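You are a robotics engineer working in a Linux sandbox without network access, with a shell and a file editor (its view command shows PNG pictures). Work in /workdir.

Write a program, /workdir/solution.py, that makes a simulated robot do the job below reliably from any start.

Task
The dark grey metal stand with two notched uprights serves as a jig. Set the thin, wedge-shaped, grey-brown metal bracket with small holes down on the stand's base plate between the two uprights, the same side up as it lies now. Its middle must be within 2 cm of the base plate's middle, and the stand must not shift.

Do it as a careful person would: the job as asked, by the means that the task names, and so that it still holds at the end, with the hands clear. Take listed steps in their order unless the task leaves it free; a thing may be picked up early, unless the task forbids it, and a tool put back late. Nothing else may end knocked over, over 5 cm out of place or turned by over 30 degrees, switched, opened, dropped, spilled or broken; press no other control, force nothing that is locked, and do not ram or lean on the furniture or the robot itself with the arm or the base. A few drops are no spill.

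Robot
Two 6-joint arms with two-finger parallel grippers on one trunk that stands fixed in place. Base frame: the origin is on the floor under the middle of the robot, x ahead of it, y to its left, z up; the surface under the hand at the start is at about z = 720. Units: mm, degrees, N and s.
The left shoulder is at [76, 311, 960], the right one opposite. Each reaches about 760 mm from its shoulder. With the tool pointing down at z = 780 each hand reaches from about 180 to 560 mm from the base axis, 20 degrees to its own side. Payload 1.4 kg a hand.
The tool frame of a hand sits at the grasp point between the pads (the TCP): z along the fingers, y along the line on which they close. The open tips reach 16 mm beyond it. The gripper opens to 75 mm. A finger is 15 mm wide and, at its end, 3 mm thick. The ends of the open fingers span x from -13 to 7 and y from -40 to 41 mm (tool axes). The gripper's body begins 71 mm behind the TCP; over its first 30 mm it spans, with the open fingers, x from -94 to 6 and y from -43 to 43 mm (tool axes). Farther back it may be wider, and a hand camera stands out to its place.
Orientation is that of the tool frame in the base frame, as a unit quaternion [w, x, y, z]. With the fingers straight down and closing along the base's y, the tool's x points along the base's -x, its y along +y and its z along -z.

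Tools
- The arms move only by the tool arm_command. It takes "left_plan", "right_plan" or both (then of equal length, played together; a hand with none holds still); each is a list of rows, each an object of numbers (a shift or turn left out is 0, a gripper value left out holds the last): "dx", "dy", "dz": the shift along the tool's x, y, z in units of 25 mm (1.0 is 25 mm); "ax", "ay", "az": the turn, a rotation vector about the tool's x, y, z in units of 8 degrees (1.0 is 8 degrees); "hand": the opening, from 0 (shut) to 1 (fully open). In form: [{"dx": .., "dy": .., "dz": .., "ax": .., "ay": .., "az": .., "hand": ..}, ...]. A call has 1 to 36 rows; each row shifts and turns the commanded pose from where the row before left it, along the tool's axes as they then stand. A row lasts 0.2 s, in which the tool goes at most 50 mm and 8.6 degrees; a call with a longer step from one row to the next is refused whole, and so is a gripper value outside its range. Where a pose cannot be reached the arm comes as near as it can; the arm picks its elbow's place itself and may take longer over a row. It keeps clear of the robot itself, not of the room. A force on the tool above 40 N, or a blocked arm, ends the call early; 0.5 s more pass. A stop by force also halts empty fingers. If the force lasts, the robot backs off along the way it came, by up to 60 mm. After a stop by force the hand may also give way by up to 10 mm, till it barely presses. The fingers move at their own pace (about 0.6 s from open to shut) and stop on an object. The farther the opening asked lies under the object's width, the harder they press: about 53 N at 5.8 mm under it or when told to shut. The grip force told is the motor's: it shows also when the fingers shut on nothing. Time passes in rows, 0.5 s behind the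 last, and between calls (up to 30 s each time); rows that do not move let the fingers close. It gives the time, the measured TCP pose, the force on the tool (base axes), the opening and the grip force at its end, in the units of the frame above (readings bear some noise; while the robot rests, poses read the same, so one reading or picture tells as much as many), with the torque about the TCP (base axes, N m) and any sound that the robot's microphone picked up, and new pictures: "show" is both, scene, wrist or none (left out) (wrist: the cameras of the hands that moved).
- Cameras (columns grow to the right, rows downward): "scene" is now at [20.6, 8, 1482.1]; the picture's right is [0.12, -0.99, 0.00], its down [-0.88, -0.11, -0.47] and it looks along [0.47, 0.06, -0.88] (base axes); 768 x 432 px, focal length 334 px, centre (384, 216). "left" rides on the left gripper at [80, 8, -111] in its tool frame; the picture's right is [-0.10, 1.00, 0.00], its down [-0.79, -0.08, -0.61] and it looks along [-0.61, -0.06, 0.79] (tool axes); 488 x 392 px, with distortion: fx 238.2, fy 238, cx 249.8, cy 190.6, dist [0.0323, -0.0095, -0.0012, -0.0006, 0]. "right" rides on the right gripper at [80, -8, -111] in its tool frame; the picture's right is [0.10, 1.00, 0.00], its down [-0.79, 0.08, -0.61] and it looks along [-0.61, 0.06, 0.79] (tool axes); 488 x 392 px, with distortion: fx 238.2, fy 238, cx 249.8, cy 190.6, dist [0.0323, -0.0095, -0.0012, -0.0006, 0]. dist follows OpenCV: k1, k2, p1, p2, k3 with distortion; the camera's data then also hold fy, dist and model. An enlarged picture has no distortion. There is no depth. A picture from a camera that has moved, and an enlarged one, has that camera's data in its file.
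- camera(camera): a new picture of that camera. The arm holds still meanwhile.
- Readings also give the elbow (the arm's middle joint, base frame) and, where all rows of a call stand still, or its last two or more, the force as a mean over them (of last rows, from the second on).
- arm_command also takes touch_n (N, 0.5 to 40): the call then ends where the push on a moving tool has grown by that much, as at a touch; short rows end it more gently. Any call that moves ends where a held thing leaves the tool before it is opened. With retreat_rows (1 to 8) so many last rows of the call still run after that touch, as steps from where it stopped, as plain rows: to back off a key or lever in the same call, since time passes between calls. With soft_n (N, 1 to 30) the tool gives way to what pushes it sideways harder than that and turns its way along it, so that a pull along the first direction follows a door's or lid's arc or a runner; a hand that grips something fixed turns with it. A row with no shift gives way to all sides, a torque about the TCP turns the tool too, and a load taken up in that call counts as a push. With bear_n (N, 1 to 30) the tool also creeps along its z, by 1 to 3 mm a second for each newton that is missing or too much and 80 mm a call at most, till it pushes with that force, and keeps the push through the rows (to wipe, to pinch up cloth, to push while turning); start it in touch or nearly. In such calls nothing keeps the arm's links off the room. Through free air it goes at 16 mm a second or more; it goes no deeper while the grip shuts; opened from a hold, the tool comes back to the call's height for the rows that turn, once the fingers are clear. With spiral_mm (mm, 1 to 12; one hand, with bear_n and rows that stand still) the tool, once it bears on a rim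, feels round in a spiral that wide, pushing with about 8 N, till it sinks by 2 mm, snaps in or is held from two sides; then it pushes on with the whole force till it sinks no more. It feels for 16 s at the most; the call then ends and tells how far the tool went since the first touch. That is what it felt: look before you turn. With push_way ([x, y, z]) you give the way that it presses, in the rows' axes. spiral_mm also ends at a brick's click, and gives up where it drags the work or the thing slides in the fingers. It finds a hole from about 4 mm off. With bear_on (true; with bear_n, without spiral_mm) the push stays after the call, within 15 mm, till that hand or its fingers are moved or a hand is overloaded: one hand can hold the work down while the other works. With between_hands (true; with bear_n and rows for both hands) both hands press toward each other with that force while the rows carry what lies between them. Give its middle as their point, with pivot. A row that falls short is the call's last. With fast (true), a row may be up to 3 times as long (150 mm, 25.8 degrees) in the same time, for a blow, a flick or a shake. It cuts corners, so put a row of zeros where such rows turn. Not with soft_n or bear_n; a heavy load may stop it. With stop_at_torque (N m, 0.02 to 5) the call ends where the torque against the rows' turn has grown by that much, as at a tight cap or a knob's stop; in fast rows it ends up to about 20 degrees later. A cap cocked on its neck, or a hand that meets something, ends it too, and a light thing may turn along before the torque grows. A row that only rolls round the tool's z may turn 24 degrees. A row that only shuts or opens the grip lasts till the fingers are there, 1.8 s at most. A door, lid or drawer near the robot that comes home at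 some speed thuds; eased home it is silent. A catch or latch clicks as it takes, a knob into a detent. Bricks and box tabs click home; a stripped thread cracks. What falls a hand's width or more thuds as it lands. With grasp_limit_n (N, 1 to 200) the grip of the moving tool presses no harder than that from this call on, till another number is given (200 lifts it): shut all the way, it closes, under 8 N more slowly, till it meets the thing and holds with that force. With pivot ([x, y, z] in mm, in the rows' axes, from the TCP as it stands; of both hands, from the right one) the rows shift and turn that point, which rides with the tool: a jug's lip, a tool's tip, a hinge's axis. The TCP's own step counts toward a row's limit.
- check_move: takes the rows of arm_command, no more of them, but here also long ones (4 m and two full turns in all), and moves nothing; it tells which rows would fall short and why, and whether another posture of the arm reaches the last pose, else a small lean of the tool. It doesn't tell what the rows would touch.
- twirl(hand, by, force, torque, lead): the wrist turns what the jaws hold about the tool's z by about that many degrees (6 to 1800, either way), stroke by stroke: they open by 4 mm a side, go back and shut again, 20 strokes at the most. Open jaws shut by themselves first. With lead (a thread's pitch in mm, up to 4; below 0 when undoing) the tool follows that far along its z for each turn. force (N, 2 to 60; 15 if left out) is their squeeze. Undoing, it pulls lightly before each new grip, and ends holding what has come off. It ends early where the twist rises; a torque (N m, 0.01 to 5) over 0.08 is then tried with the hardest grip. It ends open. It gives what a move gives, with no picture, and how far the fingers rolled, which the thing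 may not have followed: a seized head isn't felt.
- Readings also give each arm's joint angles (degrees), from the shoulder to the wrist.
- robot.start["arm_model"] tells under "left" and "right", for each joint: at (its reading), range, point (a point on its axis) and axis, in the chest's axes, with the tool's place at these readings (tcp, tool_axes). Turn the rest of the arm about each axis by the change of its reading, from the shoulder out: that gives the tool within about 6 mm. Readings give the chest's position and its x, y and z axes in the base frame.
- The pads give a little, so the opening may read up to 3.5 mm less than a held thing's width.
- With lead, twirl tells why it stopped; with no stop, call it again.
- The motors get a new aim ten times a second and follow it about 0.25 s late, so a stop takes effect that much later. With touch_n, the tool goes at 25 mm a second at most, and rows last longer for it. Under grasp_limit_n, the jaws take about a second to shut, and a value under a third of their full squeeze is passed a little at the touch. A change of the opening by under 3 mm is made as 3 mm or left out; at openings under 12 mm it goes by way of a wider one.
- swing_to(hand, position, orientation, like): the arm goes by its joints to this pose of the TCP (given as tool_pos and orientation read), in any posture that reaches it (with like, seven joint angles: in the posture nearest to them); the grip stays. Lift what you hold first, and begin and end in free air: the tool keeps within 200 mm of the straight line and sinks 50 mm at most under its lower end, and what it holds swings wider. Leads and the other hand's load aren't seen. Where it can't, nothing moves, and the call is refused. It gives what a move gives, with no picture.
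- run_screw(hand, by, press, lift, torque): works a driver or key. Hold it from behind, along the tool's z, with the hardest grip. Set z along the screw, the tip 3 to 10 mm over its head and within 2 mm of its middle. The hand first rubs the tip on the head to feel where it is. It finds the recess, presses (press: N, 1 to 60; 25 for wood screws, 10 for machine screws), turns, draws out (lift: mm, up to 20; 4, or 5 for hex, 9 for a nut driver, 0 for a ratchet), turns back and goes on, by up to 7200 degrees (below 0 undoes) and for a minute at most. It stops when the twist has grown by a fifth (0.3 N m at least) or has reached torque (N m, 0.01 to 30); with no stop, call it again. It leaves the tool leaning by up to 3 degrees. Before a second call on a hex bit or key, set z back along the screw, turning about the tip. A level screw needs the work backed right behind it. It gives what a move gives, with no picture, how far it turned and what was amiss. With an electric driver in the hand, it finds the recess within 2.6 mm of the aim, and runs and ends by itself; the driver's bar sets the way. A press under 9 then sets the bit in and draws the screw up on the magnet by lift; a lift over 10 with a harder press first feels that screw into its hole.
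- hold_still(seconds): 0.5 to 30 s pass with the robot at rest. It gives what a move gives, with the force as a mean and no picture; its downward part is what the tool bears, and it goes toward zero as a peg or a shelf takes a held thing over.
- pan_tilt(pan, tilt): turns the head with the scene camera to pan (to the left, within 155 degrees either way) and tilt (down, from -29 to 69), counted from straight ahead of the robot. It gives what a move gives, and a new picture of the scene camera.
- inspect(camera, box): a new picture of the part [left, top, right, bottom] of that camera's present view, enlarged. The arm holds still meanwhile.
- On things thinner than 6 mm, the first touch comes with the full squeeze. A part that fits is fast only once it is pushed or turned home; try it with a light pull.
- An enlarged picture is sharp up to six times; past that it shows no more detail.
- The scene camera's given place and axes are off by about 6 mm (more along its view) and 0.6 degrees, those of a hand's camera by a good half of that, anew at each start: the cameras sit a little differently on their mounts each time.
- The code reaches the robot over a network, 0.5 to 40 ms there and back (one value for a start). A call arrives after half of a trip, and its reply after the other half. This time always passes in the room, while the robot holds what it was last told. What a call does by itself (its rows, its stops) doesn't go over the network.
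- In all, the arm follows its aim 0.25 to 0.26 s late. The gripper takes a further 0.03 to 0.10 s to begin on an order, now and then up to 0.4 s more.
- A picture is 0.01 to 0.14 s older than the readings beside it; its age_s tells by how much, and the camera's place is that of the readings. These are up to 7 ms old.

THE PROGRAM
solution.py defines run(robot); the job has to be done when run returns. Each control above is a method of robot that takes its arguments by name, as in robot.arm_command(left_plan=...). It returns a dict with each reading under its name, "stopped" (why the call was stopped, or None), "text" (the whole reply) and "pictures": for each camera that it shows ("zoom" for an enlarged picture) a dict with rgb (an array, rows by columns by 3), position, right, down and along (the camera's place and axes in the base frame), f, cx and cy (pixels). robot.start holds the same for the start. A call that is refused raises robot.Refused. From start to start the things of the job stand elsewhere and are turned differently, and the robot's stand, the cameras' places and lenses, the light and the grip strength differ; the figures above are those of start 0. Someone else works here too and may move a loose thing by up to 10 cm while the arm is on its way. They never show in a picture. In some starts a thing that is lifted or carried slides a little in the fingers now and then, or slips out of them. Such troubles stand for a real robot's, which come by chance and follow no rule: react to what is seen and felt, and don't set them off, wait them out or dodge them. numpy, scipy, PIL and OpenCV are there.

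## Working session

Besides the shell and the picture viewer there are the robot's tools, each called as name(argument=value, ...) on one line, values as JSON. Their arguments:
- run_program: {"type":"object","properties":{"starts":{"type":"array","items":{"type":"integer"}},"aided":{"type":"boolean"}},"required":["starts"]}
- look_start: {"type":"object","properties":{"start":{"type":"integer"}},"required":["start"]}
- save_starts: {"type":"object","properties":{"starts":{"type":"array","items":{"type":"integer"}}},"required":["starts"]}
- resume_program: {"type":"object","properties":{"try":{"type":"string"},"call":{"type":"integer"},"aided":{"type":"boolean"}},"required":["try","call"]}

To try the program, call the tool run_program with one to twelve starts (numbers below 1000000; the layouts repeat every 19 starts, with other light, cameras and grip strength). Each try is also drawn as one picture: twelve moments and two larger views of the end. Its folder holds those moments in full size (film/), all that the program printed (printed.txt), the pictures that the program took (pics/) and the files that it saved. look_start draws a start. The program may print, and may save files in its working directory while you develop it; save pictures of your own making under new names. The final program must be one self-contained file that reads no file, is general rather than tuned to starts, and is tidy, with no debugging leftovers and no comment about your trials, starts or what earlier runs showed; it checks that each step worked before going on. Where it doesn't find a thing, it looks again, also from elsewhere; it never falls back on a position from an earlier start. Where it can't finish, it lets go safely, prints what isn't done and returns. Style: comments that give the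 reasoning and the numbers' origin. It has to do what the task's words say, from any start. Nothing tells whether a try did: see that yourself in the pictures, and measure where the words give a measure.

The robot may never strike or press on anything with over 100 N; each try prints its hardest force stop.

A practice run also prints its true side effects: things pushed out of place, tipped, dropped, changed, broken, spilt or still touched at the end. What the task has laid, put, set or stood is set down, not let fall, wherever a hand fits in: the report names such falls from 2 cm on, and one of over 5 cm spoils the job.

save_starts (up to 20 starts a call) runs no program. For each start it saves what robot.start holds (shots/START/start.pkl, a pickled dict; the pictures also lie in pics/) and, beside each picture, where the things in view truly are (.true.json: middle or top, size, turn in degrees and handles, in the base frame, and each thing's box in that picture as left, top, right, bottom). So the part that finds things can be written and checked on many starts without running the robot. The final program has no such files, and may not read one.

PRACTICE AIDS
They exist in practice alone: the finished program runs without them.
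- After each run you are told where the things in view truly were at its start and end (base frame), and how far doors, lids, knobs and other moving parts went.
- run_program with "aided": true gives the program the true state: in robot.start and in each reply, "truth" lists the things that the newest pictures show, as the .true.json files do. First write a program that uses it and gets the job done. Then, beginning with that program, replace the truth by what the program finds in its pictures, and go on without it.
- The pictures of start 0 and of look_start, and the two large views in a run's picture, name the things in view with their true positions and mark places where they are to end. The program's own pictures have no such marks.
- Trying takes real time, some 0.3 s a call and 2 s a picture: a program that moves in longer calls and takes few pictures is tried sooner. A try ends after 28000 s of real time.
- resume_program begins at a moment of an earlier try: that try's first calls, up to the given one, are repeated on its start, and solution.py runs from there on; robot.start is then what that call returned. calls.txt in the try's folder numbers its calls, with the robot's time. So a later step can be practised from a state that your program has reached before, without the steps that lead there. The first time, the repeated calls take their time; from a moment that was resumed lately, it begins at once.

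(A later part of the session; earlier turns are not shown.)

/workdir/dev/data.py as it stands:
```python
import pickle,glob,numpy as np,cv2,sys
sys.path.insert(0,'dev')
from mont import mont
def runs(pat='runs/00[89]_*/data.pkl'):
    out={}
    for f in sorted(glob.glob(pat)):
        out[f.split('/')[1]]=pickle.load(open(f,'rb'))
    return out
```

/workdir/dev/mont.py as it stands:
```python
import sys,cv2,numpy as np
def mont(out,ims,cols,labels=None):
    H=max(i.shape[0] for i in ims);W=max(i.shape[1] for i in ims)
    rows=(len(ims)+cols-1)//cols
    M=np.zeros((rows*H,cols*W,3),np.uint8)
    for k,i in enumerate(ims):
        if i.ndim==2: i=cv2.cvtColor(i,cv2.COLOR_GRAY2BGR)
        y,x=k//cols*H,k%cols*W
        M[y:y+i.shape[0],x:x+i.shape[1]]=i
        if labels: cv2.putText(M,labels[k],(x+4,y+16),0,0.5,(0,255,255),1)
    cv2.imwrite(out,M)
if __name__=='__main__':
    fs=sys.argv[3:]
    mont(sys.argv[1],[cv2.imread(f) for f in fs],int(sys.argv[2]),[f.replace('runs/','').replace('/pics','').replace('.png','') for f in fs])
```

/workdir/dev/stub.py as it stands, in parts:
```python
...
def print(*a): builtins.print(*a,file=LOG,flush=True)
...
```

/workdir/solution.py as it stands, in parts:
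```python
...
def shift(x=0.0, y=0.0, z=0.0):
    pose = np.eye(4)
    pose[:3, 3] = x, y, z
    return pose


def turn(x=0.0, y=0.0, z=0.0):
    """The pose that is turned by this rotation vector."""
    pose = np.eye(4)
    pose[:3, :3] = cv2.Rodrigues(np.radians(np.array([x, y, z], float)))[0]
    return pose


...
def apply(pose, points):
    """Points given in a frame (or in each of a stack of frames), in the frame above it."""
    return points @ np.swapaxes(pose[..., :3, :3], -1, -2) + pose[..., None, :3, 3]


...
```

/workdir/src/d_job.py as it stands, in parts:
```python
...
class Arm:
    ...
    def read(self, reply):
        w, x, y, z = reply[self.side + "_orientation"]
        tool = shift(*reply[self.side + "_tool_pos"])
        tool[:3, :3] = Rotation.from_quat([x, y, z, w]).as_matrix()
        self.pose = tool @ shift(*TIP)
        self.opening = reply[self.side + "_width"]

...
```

View /workdir/v/tops2.png

```text
The path /workdir/v/tops2.png does not exist. Please provide a valid path.
```

```bash
cd /workdir && cat >> dev/data.py <<'E'
def proj(P,pic):
    d=np.atleast_2d(P)-pic['position']; z=d@pic['along']
    return np.c_[d@pic['right']/z*pic['f']+pic['cx'],d@pic['down']/z*pic['f']+pic['cy']]
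E
python3 - <<'E'
import sys; sys.path.insert(0,'dev')
from data import *
R=runs()
ims=[];lab=[]
for k,D in list(R.items())[:20]:
    pic=D[1]['pic']
    xs=np.arange(900,150,-2.);ys=np.arange(400,-450,-2.)
    X,Y=np.meshgrid(xs,ys,indexing='ij')
    uv=proj(np.c_[X.ravel(),Y.ravel(),np.full(X.size,720)],pic).reshape(*X.shape,2).astype(np.float32)
    t=cv2.remap(pic['rgb'],uv[...,0],uv[...,1],cv2.INTER_LINEAR)[:,:,::-1].copy()
    ims.append(t);lab.append(k)
mont('v/tops.png',ims[:12],4,lab[:12]);mont('v/tops2.png',ims[12:],4,lab[12:])
E
```

```text
(no output)
```

View /workdir/v/tops.png

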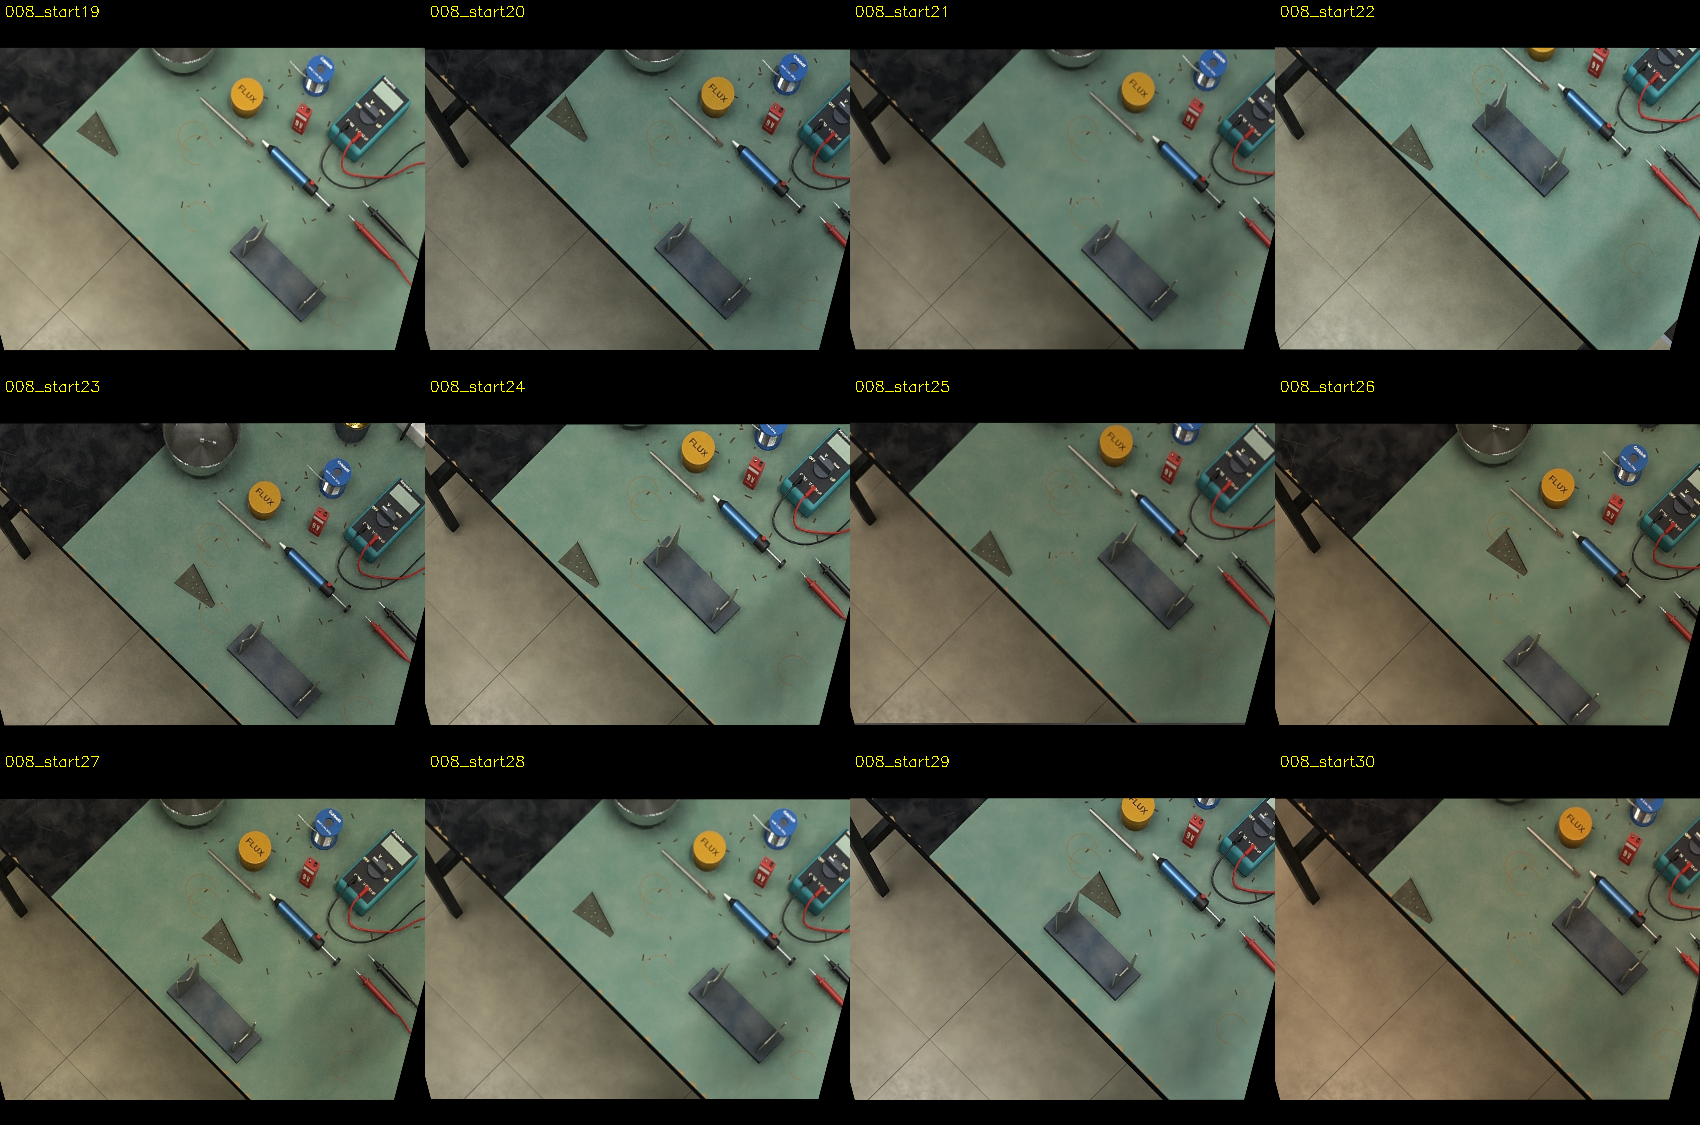

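View /workdir/v/tops2.png

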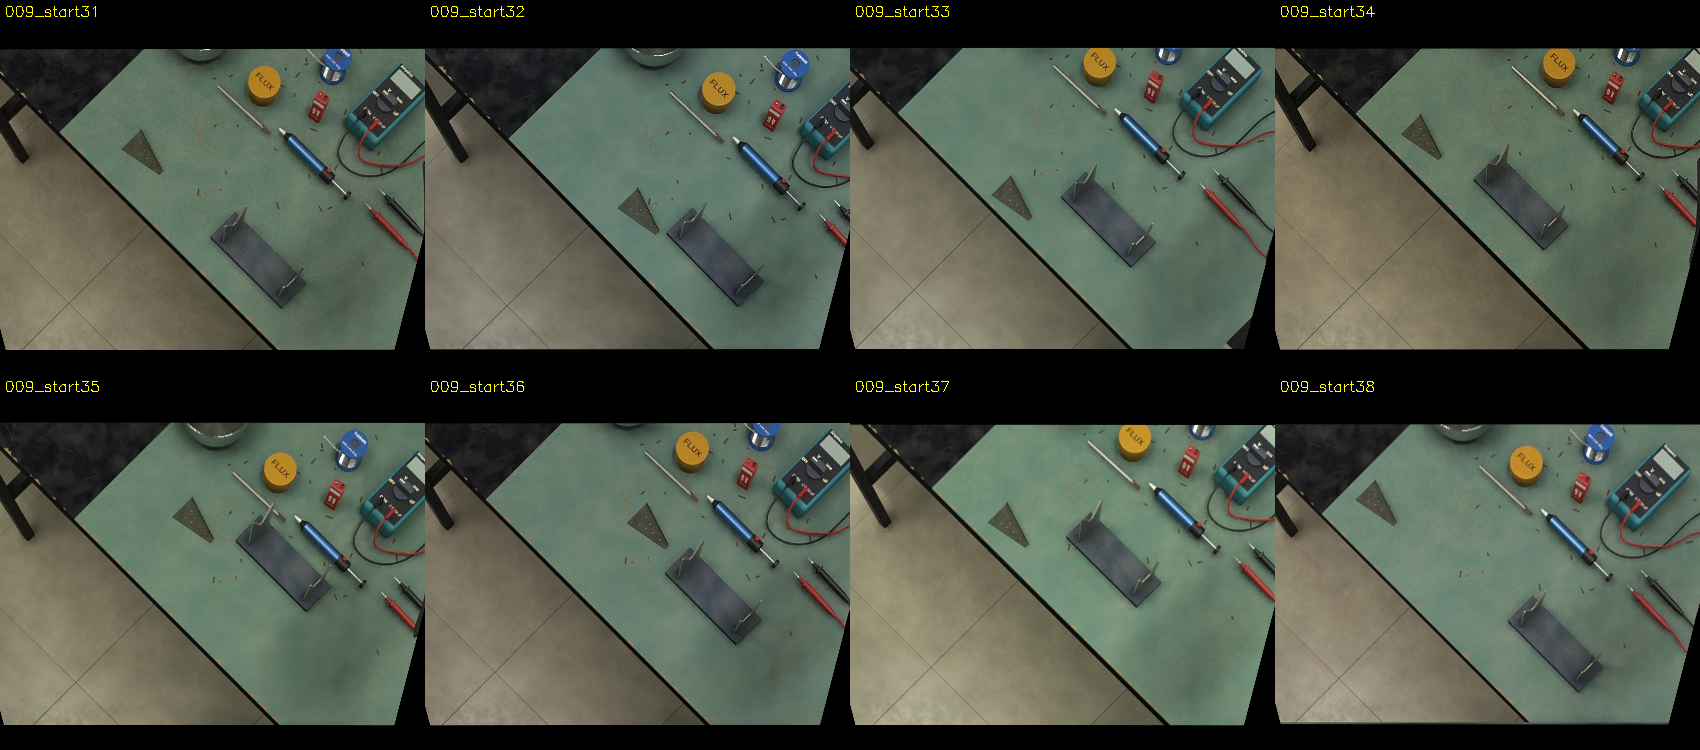

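```bash
cd /workdir && python3 - <<'E'
import sys; sys.path.insert(0,'dev')
from data import *
R=runs()
ims=[];lab=[]
for k in ['009_start31','009_start36']:
    for d in R[k]:
        if d['side'] and d['tag'] not in('post0',):
            ims.append(d['pic']['rgb'][:,:,::-1]);lab.append(k[4:]+' '+d['tag'])
print(len(ims))
mont('v/h1.png',ims[:9],3,lab[:9]);mont('v/h2.png',ims[9:],3,lab[9:])
E
```

```text
18
```

View /workdir/v/h1.png

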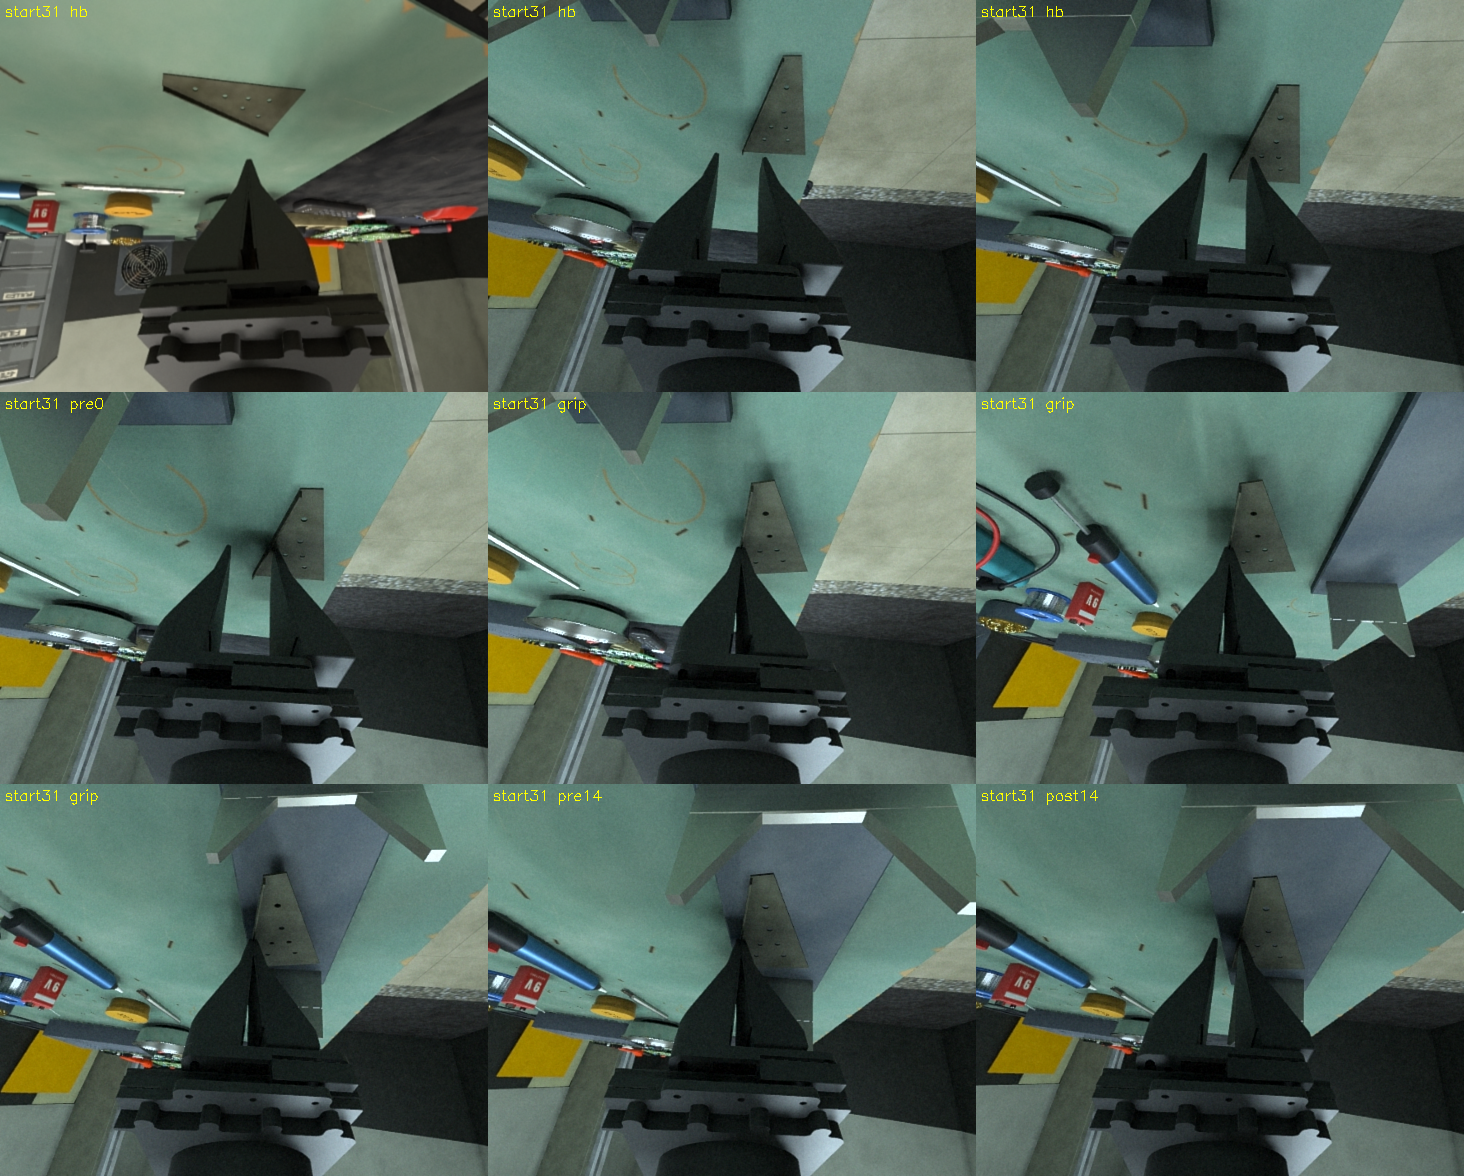

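View /workdir/v/h2.png

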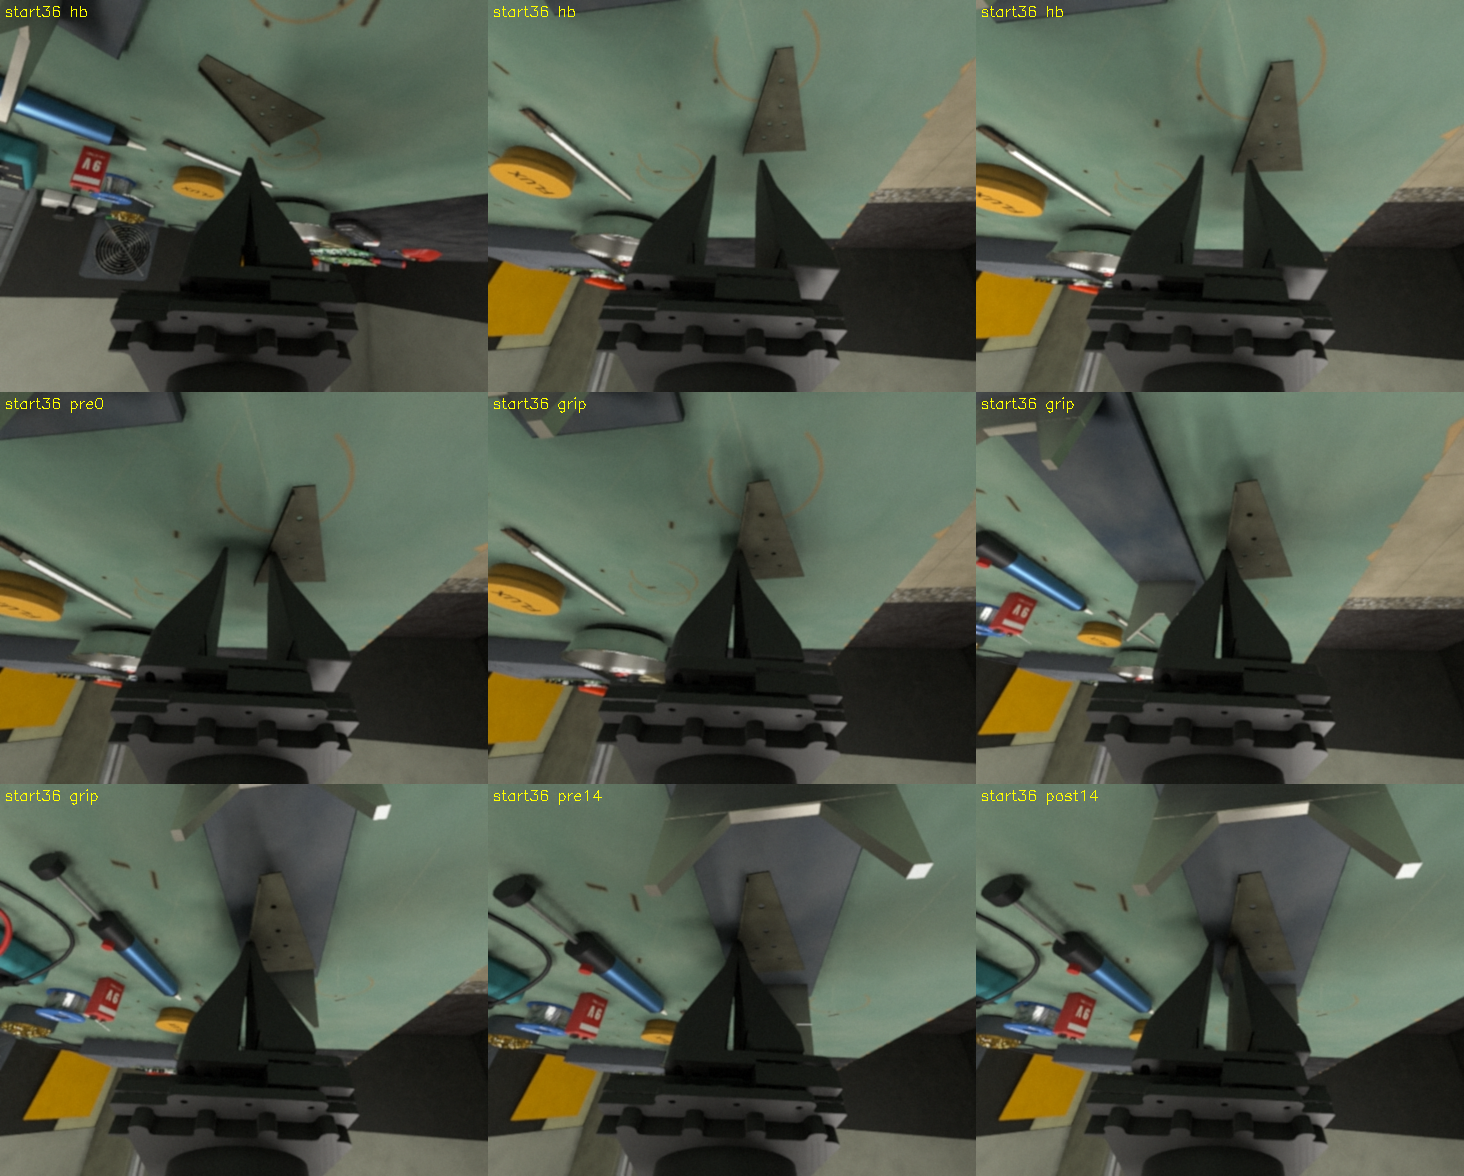

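```bash
cd /workdir && for f in runs/009_*/log.txt; do echo $f $(grep -c . $f) $(grep -E "SURVEY" $f | cut -c8-45 | tr '\n' '|'); grep -E "grip|Starting" $f | tr '\n' ' '; echo; done; cat runs/009_start31/log.txt
```

```text
runs/009_start31/log.txt 51 [600.0, 97.0, 722.0] -135.0 0 [387.0, |[463.0, 36.0, 722.0] -135.0 0 [387.0, |[394.0, -128.0, 730.0] -128.0 0 [387.0|
   grip [ -3.  -10.2   9.7] 5    grip [ 0.2 -5.9  7. ] 5    grip [ -2.9 -10.5   7.4] 5 
runs/009_start32/log.txt 38 [465.0, -30.0, 722.0] -135.0 0 [381.0,|[379.0, -168.0, 730.0] -130.0 0 [381.0|
   grip [-3.3  0.7 -1.9] 4    grip [-4.4 -0.8 -4. ] 4    grip [-4.1 -1.1 -3.8] 3 
runs/009_start33/log.txt 36 [503.0, 66.0, 722.0] -135.0 0 [464.0, |[464.0, -124.0, 730.0] -131.0 0 [464.0|
   grip [-6.9 -1.   3. ] 4    grip [-4.   0.3  1.4] 3    grip [-3.6 -1.5 -0. ] 1 
runs/009_start34/log.txt 32 [628.0, 93.0, 722.0] -135.0 0 [501.0, |[619.0, -122.0, 2.0] -109.0 0 [501.0, |[619.0, -122.0, 2.0] -109.0 0 [501.0, |[619.0, -122.0, 2.0] -109.0 0 [501.0, |[619.0, -122.0, 2.0] -109.0 0 [501.0, |[619.0, -122.0, 2.0] -109.0 0 [501.0, |[619.0, -122.0, 2.0] -109.0 0 [501.0, |[619.0, -122.0, 2.0] -109.0 0 [501.0, |
Starting over: neither hand can reach the bracket. Starting over: neither hand can reach the bracket. Starting over: neither hand can reach the bracket. Starting over: neither hand can reach the bracket. Starting over: neither hand can reach the bracket. Starting over: neither hand can reach the bracket. Starting over: neither hand can reach the bracket. 
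runs/009_start35/log.txt 55 [604.0, -10.0, 722.0] -135.0 0 [522.0,|[557.0, 4.0, 722.0] -135.0 0 [522.0, -|[520.0, -181.0, 730.0] -133.0 0 [522.0|
   grip [-5.9 -0.   0.5] 3    grip [-4.8  0.7 -1.7] 3    grip [-4.   0.  -2.7] 1 
runs/009_start36/log.txt 50 [588.0, -59.0, 722.0] -135.0 0 [453.0,|[526.0, -4.0, 722.0] -135.0 0 [453.0, |[460.0, -182.0, 730.0] -130.0 0 [453.0|
   grip [ -3.4 -10.1   7.2] 4    grip [-2.3 -7.7  4.5] 3    grip [-0.3 -5.6  3.4] 2 
runs/009_start37/log.txt 51 [600.0, 72.0, 722.0] -135.0 0 [533.0, |[529.0, 54.0, 722.0] -135.0 0 [533.0, |[533.0, -130.0, 730.0] -132.0 0 [533.0|
   grip [-4.3  1.5  2. ] 2    grip [-3.5 -0.2  0.7] 3    grip [-3.9  0.  -1.1] 2 
runs/009_start38/log.txt 54 [626.0, 188.0, 722.0] -135.0 0 [349.0,|[495.0, 68.0, 722.0] -134.0 0 [349.0, |[353.0, -165.0, 730.0] -137.0 0 [349.0|
   grip [ -8.1 -12.7  11.4] 3    grip [-5.3 -0.9  7.3] 4    grip [-6.9 -7.2  7.2] 4 
runs/009_start39/log.txt 51 [657.0, 114.0, 722.0] -135.0 0 [361.0,|[600.0, -40.0, 722.0] -133.0 0 [361.0,|[364.0, -146.0, 730.0] -130.0 0 [361.0|
   grip [-5.6 -2.6  7. ] 4    grip [-4.3 -1.3  4.2] 3    grip [-6.5 -6.4  4.6] 3 
runs/009_start40/log.txt 48 [595.0, 120.0, 722.0] -135.0 0 [347.0,|[603.0, -39.0, 722.0] -134.0 0 [347.0,|[348.0, -161.0, 730.0] -128.0 0 [347.0|
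   grip [-8.5 -3.8  3.2] 3    grip [-6.5 -0.2 -0.2] 2    grip [-7.7 -2.6  0.8] 3 
runs/009_start41/log.txt 53 [596.0, 111.0, 722.0] -135.0 0 [598.0,|[528.0, 55.0, 722.0] -135.0 0 [598.0, |[595.0, -94.0, 730.0] -130.0 0 [598.0,|
   grip [-3.9 -0.9 -1.4] 3    grip [-3.3  0.8 -2.4] 3    grip [-3.2  0.1 -3.9] 1 
runs/009_start42/log.txt 37 [490.0, -5.0, 722.0] -135.0 0 [321.0, |[317.0, -155.0, 730.0] -132.0 0 [321.0|
   grip [-5.6  0.6 -1.4] 3    grip [-5.4  1.1 -2.9] 2    grip [-4.9  0.5 -3.1] 2 
  1.8 left 6 [266.4, 340.9, 983.9] [3.1, -0.7, 1.0] 75.1 
  3.5 right 6 [265.5, -340.3, 985.4] [-0.5, 0.1, -0.6] 75.1 
SURVEY [600.0, 97.0, 722.0] -135.0 0 [387.0, -124.0, 753.0] -45.0
SLIDE ('left', 35, -65) (np.float64(-140.0), np.float64(-60.0))
  7.8 left 10 [559.9, 121.6, 875.1] [-9.7, 3.2, -0.2] 0.0 
  9.4 left 5 [595.1, 109.1, 786.1] [-7.8, 2.7, 1.1] 0.0 
  10.5 left 3 [602.3, 106.4, 750.8] [-7.5, 4.0, 2.7] 0.0 
  11.6 left 3 [604.6, 105.1, 739.3] [-3.7, 1.8, 1.7] 0.0 
      truth b [602.0, 96.0, 722.0] -135.0 0
  12.3 left 1 [606.7, 104.0, 738.6] [-5.8, 2.7, 4.3] 0.0 
      truth b [479.0, 35.0, 722.0] -135.0 0
  16.0 left 16 [481.7, 40.3, 737.9] [3.5, -0.7, 1.9] 0.0 
      truth b [464.0, 35.0, 722.0] -135.0 0
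  16.9 left 2 [466.2, 40.8, 738.3] [5.1, -2.3, 0.4] 0.0 
      truth b [463.0, 36.0, 722.0] -135.0 0
  19.1 left 8 [432.4, 52.7, 868.2] [5.0, -1.9, -0.7] 0.0 
  21.4 left 9 [264.6, 338.8, 983.1] [1.0, -0.5, -1.6] 0.0 
SURVEY [463.0, 36.0, 722.0] -135.0 0 [387.0, -124.0, 753.0] -45.0
PINCH ('right', 30, -14) [array([463.,  36.]), array([569., -70.]), array([ 451., -188.]), array([ 387., -124.])]
  25.2 right 11 [438.3, 2.1, 875.4] [-4.8, -4.5, 0.1] 27.0 
  26.8 right 5 [467.4, 21.9, 784.5] [-4.2, -2.2, 1.8] 27.0 
  27.5 right 1 [472.2, 24.7, 768.8] [-3.4, -3.2, 2.8] 27.0 
  28.4 right 2 [475.6, 25.6, 752.0] [-8.5, -5.1, 2.7] 27.0 
      truth b [467.0, 38.0, 722.0] -135.0 0
  29.6 right 3 [478.8, 28.2, 746.3] [-5.6, -3.7, 2.7] 27.0 
      truth b [471.0, 42.0, 722.0] -135.0 0
  30.3 right 1 [482.8, 31.4, 745.8] [-3.9, -2.3, 5.6] 27.0 
      truth b [477.0, 33.0, 722.0] -127.0 0
  31.8 right 4 [484.0, 32.1, 745.5] [-3.8, -1.7, 6.0] 0.0 
      truth b [466.0, 24.0, 743.0] -128.0 5
  33.4 right 5 [473.3, 24.3, 767.8] [2.6, 2.0, -3.3] 0.0 
   grip [ -3.  -10.2   9.7] 5
      truth b [450.0, -194.0, 746.0] -128.0 5
  37.3 right 17 [458.9, -198.8, 768.1] [2.6, 1.3, -2.5] 0.0 
   grip [ 0.2 -5.9  7. ] 5
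      truth b [394.0, -136.0, 746.0] -128.0 5
  39.0 right 6 [401.1, -135.6, 768.5] [3.5, 0.2, -0.8] 0.0 
   grip [ -2.9 -10.5   7.4] 5
      truth b [399.0, -132.0, 741.0] -128.0 4
  39.8 right 1 [404.8, -132.1, 763.9] [-0.3, -0.1, 2.8] 0.0 
      truth b [398.0, -131.0, 730.0] -127.0 0
  41.1 right 4 [403.9, -131.7, 752.0] [-0.4, -0.4, 7.6] 0.0 
      truth b [401.0, -130.0, 730.0] -127.0 0
  41.8 right 1 [406.1, -130.4, 751.8] [-1.5, -1.1, 9.6] 0.0 
      truth b [400.0, -125.0, 730.0] -128.0 0
  43.5 right 4 [408.5, -130.1, 751.8] [-1.9, -1.3, 8.0] 14.0 
      truth b [394.0, -128.0, 730.0] -128.0 0
  45.9 right 9 [377.9, -148.7, 867.4] [0.6, 0.3, -2.5] 14.0 
  47.8 right 7 [263.8, -338.5, 985.7] [-4.1, 0.9, -2.9] 14.0 
SURVEY [394.0, -128.0, 730.0] -128.0 0 [387.0, -124.0, 753.0] -45.0
Done: the bracket lies 8 mm from the plate's middle.
```

```bash
cd /workdir && cat >> dev/data.py <<'E'
exec(open('src/a_head.py').read())
np.set_printoptions(precision=2, suppress=True, linewidth=170)
def tpose(t):
    if t['name'].startswith('bent'): return shift(*t['centre'][:2],t['centre'][2]-2.3)@turn(z=t['yaw'])
    return shift(*t['centre'][:2],720)@turn(z=t['yaw']+90)
def feat(rgb):
    l=np.log(cv2.GaussianBlur(rgb.astype(np.float32),(0,0),0.8)+8)
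    return np.dstack([l.mean(2),l[...,1]-(l[...,0]+l[...,2])/2,l[...,2]-l[...,0]])
E
python3 - <<'E'
import sys; sys.path.insert(0,'dev')
from data import *
R=runs()
ims=[];lab=[]
for k,D in R.items():
    d=[d for d in D if d['tag']=='zb'][-1]
    im=d['pic']['rgb'][:,:,::-1]
    ims.append(im[30:400,190:580]);lab.append(k)
mont('v/zb.png',ims[1:13],4,lab[1:13])
E
```

```text
(no output)
```

View /workdir/v/zb.png

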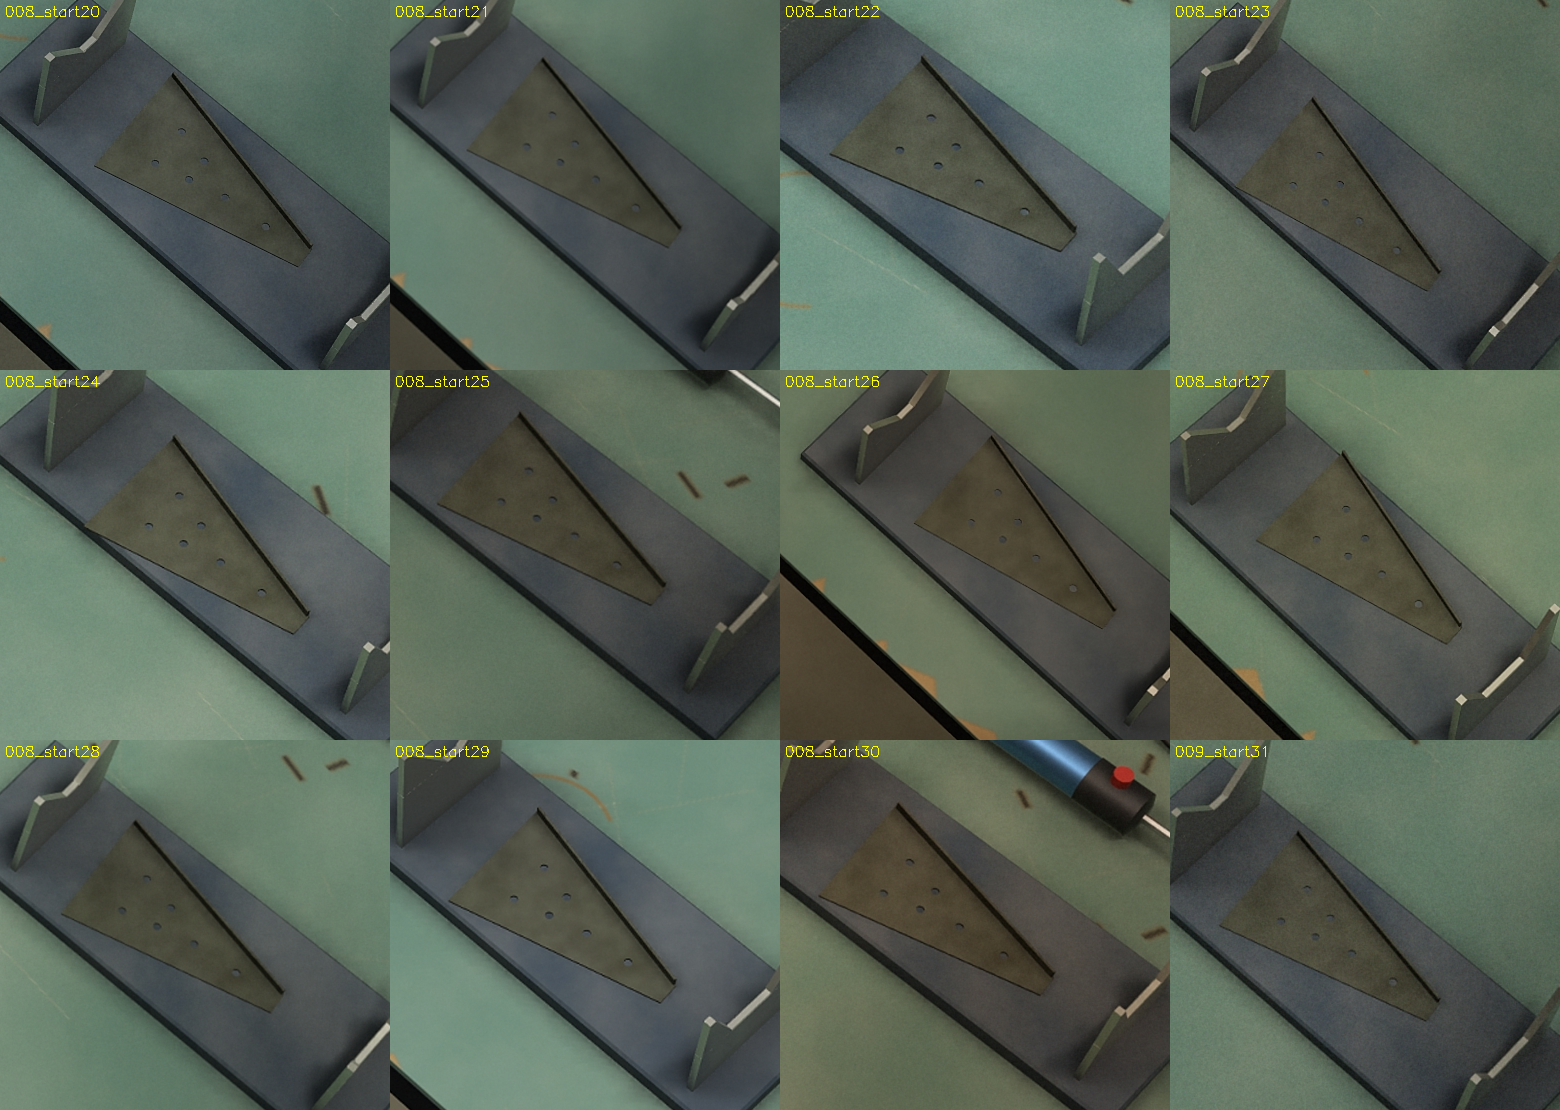

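```bash
cd /workdir && python3 - <<'E'
import sys; sys.path.insert(0,'dev')
from data import *
R=runs()
def samp(F,uv): 
    uv=uv.astype(np.float32); return cv2.remap(F,uv[None,:,0],uv[None,:,1],cv2.INTER_LINEAR)[0]
rng=np.random.default_rng(0)
bi=np.c_[rng.uniform(-25,10,200),rng.uniform(-4,4,200),np.ones(200)]
pi_=np.c_[rng.uniform(-45,45,200),rng.uniform(-18,18,200),np.full(200,8)]
for k,D in R.items():
    ov=[d for d in D if d['tag']=='over']
    d=ov[0]; F=feat(d['pic']['rgb']); G=F[...,1]
    g=np.percentile(G,85); m=G>g*0.7; mat=np.median(F[m],0)
    b=np.median(samp(F,proj(apply(tpose(d['T']['b']),bi),d['pic'])),0)
    p=np.median(samp(F,proj(apply(tpose(d['T']['s']),pi_),d['pic'])),0)
    d=ov[-1]; F2=feat(d['pic']['rgb'])
    b2=np.median(samp(F2,proj(apply(tpose(d['T']['b']),bi),d['pic'])),0)
    fl=np.median(samp(F,proj(np.c_[rng.uniform(250,400,200),rng.uniform(150,300,200),np.full(200,720)],d['pic'])),0)
    print(k,'mat',mat,F[m].std(0),'b',b-mat,'b on plate',b2-mat,'plate',p-mat,'floor',fl-mat)
E
```

```text
008_start19 mat [4.91 0.17 0.02] [0.18 0.03 0.15] b [-0.48 -0.06 -0.23] b on plate [-0.43 -0.06 -0.23] plate [-0.29 -0.14  0.07] floor [ 0.1  -0.1  -0.26]
008_start20 mat [4.73 0.16 0.1 ] [0.2  0.03 0.17] b [-0.43 -0.06 -0.23] b on plate [-0.37 -0.07 -0.22] plate [-0.29 -0.14  0.07] floor [ 0.13 -0.1  -0.26]
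008_start21 mat [4.74 0.16 0.06] [0.19 0.03 0.16] b [-0.46 -0.06 -0.23] b on plate [-0.41 -0.07 -0.22] plate [-0.28 -0.14  0.07] floor [ 0.04 -0.11 -0.26]
008_start22 mat [4.91 0.17 0.1 ] [0.21 0.02 0.1 ] b [-0.45 -0.06 -0.23] b on plate [-0.44 -0.06 -0.24] plate [-0.32 -0.14  0.08] floor [ 0.14 -0.11 -0.24]
008_start23 mat [4.73 0.16 0.02] [0.2  0.03 0.16] b [-0.43 -0.03 -0.18] b on plate [-0.44 -0.09 -0.2 ] plate [-0.27 -0.14  0.05] floor [ 0.07 -0.1  -0.26]
008_start24 mat [4.85 0.17 0.04] [0.18 0.03 0.16] b [-0.39 -0.06 -0.23] b on plate [-0.36 -0.07 -0.23] plate [-0.27 -0.14  0.08] floor [ 0.12 -0.1  -0.25]
008_start25 mat [ 4.64  0.16 -0.03] [0.17 0.03 0.16] b [-0.4  -0.06 -0.23] b on plate [-0.4  -0.07 -0.23] plate [-0.26 -0.14  0.08] floor [ 0.18 -0.11 -0.25]
008_start26 mat [ 4.67  0.16 -0.12] [0.19 0.03 0.17] b [-0.39 -0.06 -0.23] b on plate [-0.35 -0.07 -0.22] plate [-0.26 -0.14  0.07] floor [ 0.09 -0.11 -0.27]
008_start27 mat [ 4.75  0.18 -0.07] [0.2  0.03 0.15] b [-0.38 -0.06 -0.23] b on plate [-0.33 -0.07 -0.22] plate [-0.23 -0.14  0.07] floor [ 0.05 -0.1  -0.26]
008_start28 mat [4.89 0.17 0.03] [0.2  0.03 0.16] b [-0.5  -0.05 -0.23] b on plate [-0.61 -0.06 -0.23] plate [-0.45 -0.13  0.06] floor [ 0.04 -0.1  -0.26]
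008_start29 mat [4.85 0.16 0.06] [0.17 0.03 0.15] b [-0.41 -0.06 -0.23] b on plate [-0.38 -0.07 -0.23] plate [-0.27 -0.14  0.08] floor [ 0.17 -0.11 -0.25]
008_start30 mat [ 4.72  0.15 -0.16] [0.19 0.03 0.17] b [-0.46 -0.05 -0.23] b on plate [-0.48 -0.06 -0.23] plate [-0.33 -0.14  0.07] floor [ 0.17 -0.1  -0.26]
009_start31 mat [4.68 0.17 0.01] [0.19 0.03 0.16] b [-0.5  -0.04 -0.21] b on plate [-0.41 -0.08 -0.21] plate [-0.23 -0.14  0.06] floor [ 0.12 -0.1  -0.26]
009_start32 mat [4.72 0.15 0.1 ] [0.19 0.03 0.16] b [-0.36 -0.07 -0.22] b on plate [-0.36 -0.07 -0.22] plate [-0.3  -0.14  0.07] floor [ 0.13 -0.1  -0.26]
009_start33 mat [4.72 0.17 0.06] [0.18 0.03 0.15] b [-0.4  -0.06 -0.22] b on plate [-0.42 -0.07 -0.23] plate [-0.27 -0.14  0.07] floor [ 0.2  -0.1  -0.25]
009_start34 mat [ 4.64  0.17 -0.01] [0.18 0.03 0.16] b [-0.46 -0.06 -0.22] b on plate [-0.91 -0.06 -0.26] plate [-0.25 -0.14  0.07] floor [ 0.23 -0.1  -0.25]
009_start35 mat [4.72 0.18 0.03] [0.19 0.03 0.16] b [-0.49 -0.04 -0.22] b on plate [-0.47 -0.07 -0.22] plate [-0.26 -0.14  0.07] floor [ 0.15 -0.1  -0.26]
009_start36 mat [4.72 0.15 0.05] [0.18 0.03 0.15] b [-0.43 -0.05 -0.23] b on plate [-0.38 -0.07 -0.23] plate [-0.26 -0.14  0.08] floor [ 0.14 -0.1  -0.26]
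009_start37 mat [4.82 0.18 0.03] [0.2  0.03 0.16] b [-0.44 -0.06 -0.23] b on plate [-0.44 -0.07 -0.23] plate [-0.29 -0.14  0.08] floor [ 0.19 -0.11 -0.24]
009_start38 mat [4.78 0.15 0.04] [0.17 0.03 0.15] b [-0.43 -0.07 -0.23] b on plate [-0.46 -0.07 -0.22] plate [-0.29 -0.14  0.07] floor [ 0.17 -0.11 -0.25]
009_start39 mat [ 4.69  0.17 -0.01] [0.2  0.03 0.16] b [-0.44 -0.05 -0.25] b on plate [-0.43 -0.07 -0.24] plate [-0.29 -0.14  0.07] floor [ 0.15 -0.11 -0.26]
009_start40 mat [ 4.73  0.15 -0.07] [0.18 0.03 0.17] b [-0.36 -0.06 -0.23] b on plate [-0.43 -0.07 -0.22] plate [-0.31 -0.14  0.08] floor [ 0.23 -0.1  -0.24]
009_start41 mat [ 4.88  0.16 -0.09] [0.19 0.02 0.12] b [-0.48 -0.06 -0.23] b on plate [-0.51 -0.06 -0.23] plate [-0.31 -0.14  0.07] floor [ 0.18 -0.11 -0.23]
009_start42 mat [4.98 0.17 0.01] [0.19 0.03 0.16] b [-0.36 -0.06 -0.22] b on plate [-0.41 -0.07 -0.22] plate [-0.28 -0.14  0.07] floor [ 0.17 -0.1  -0.24]
```

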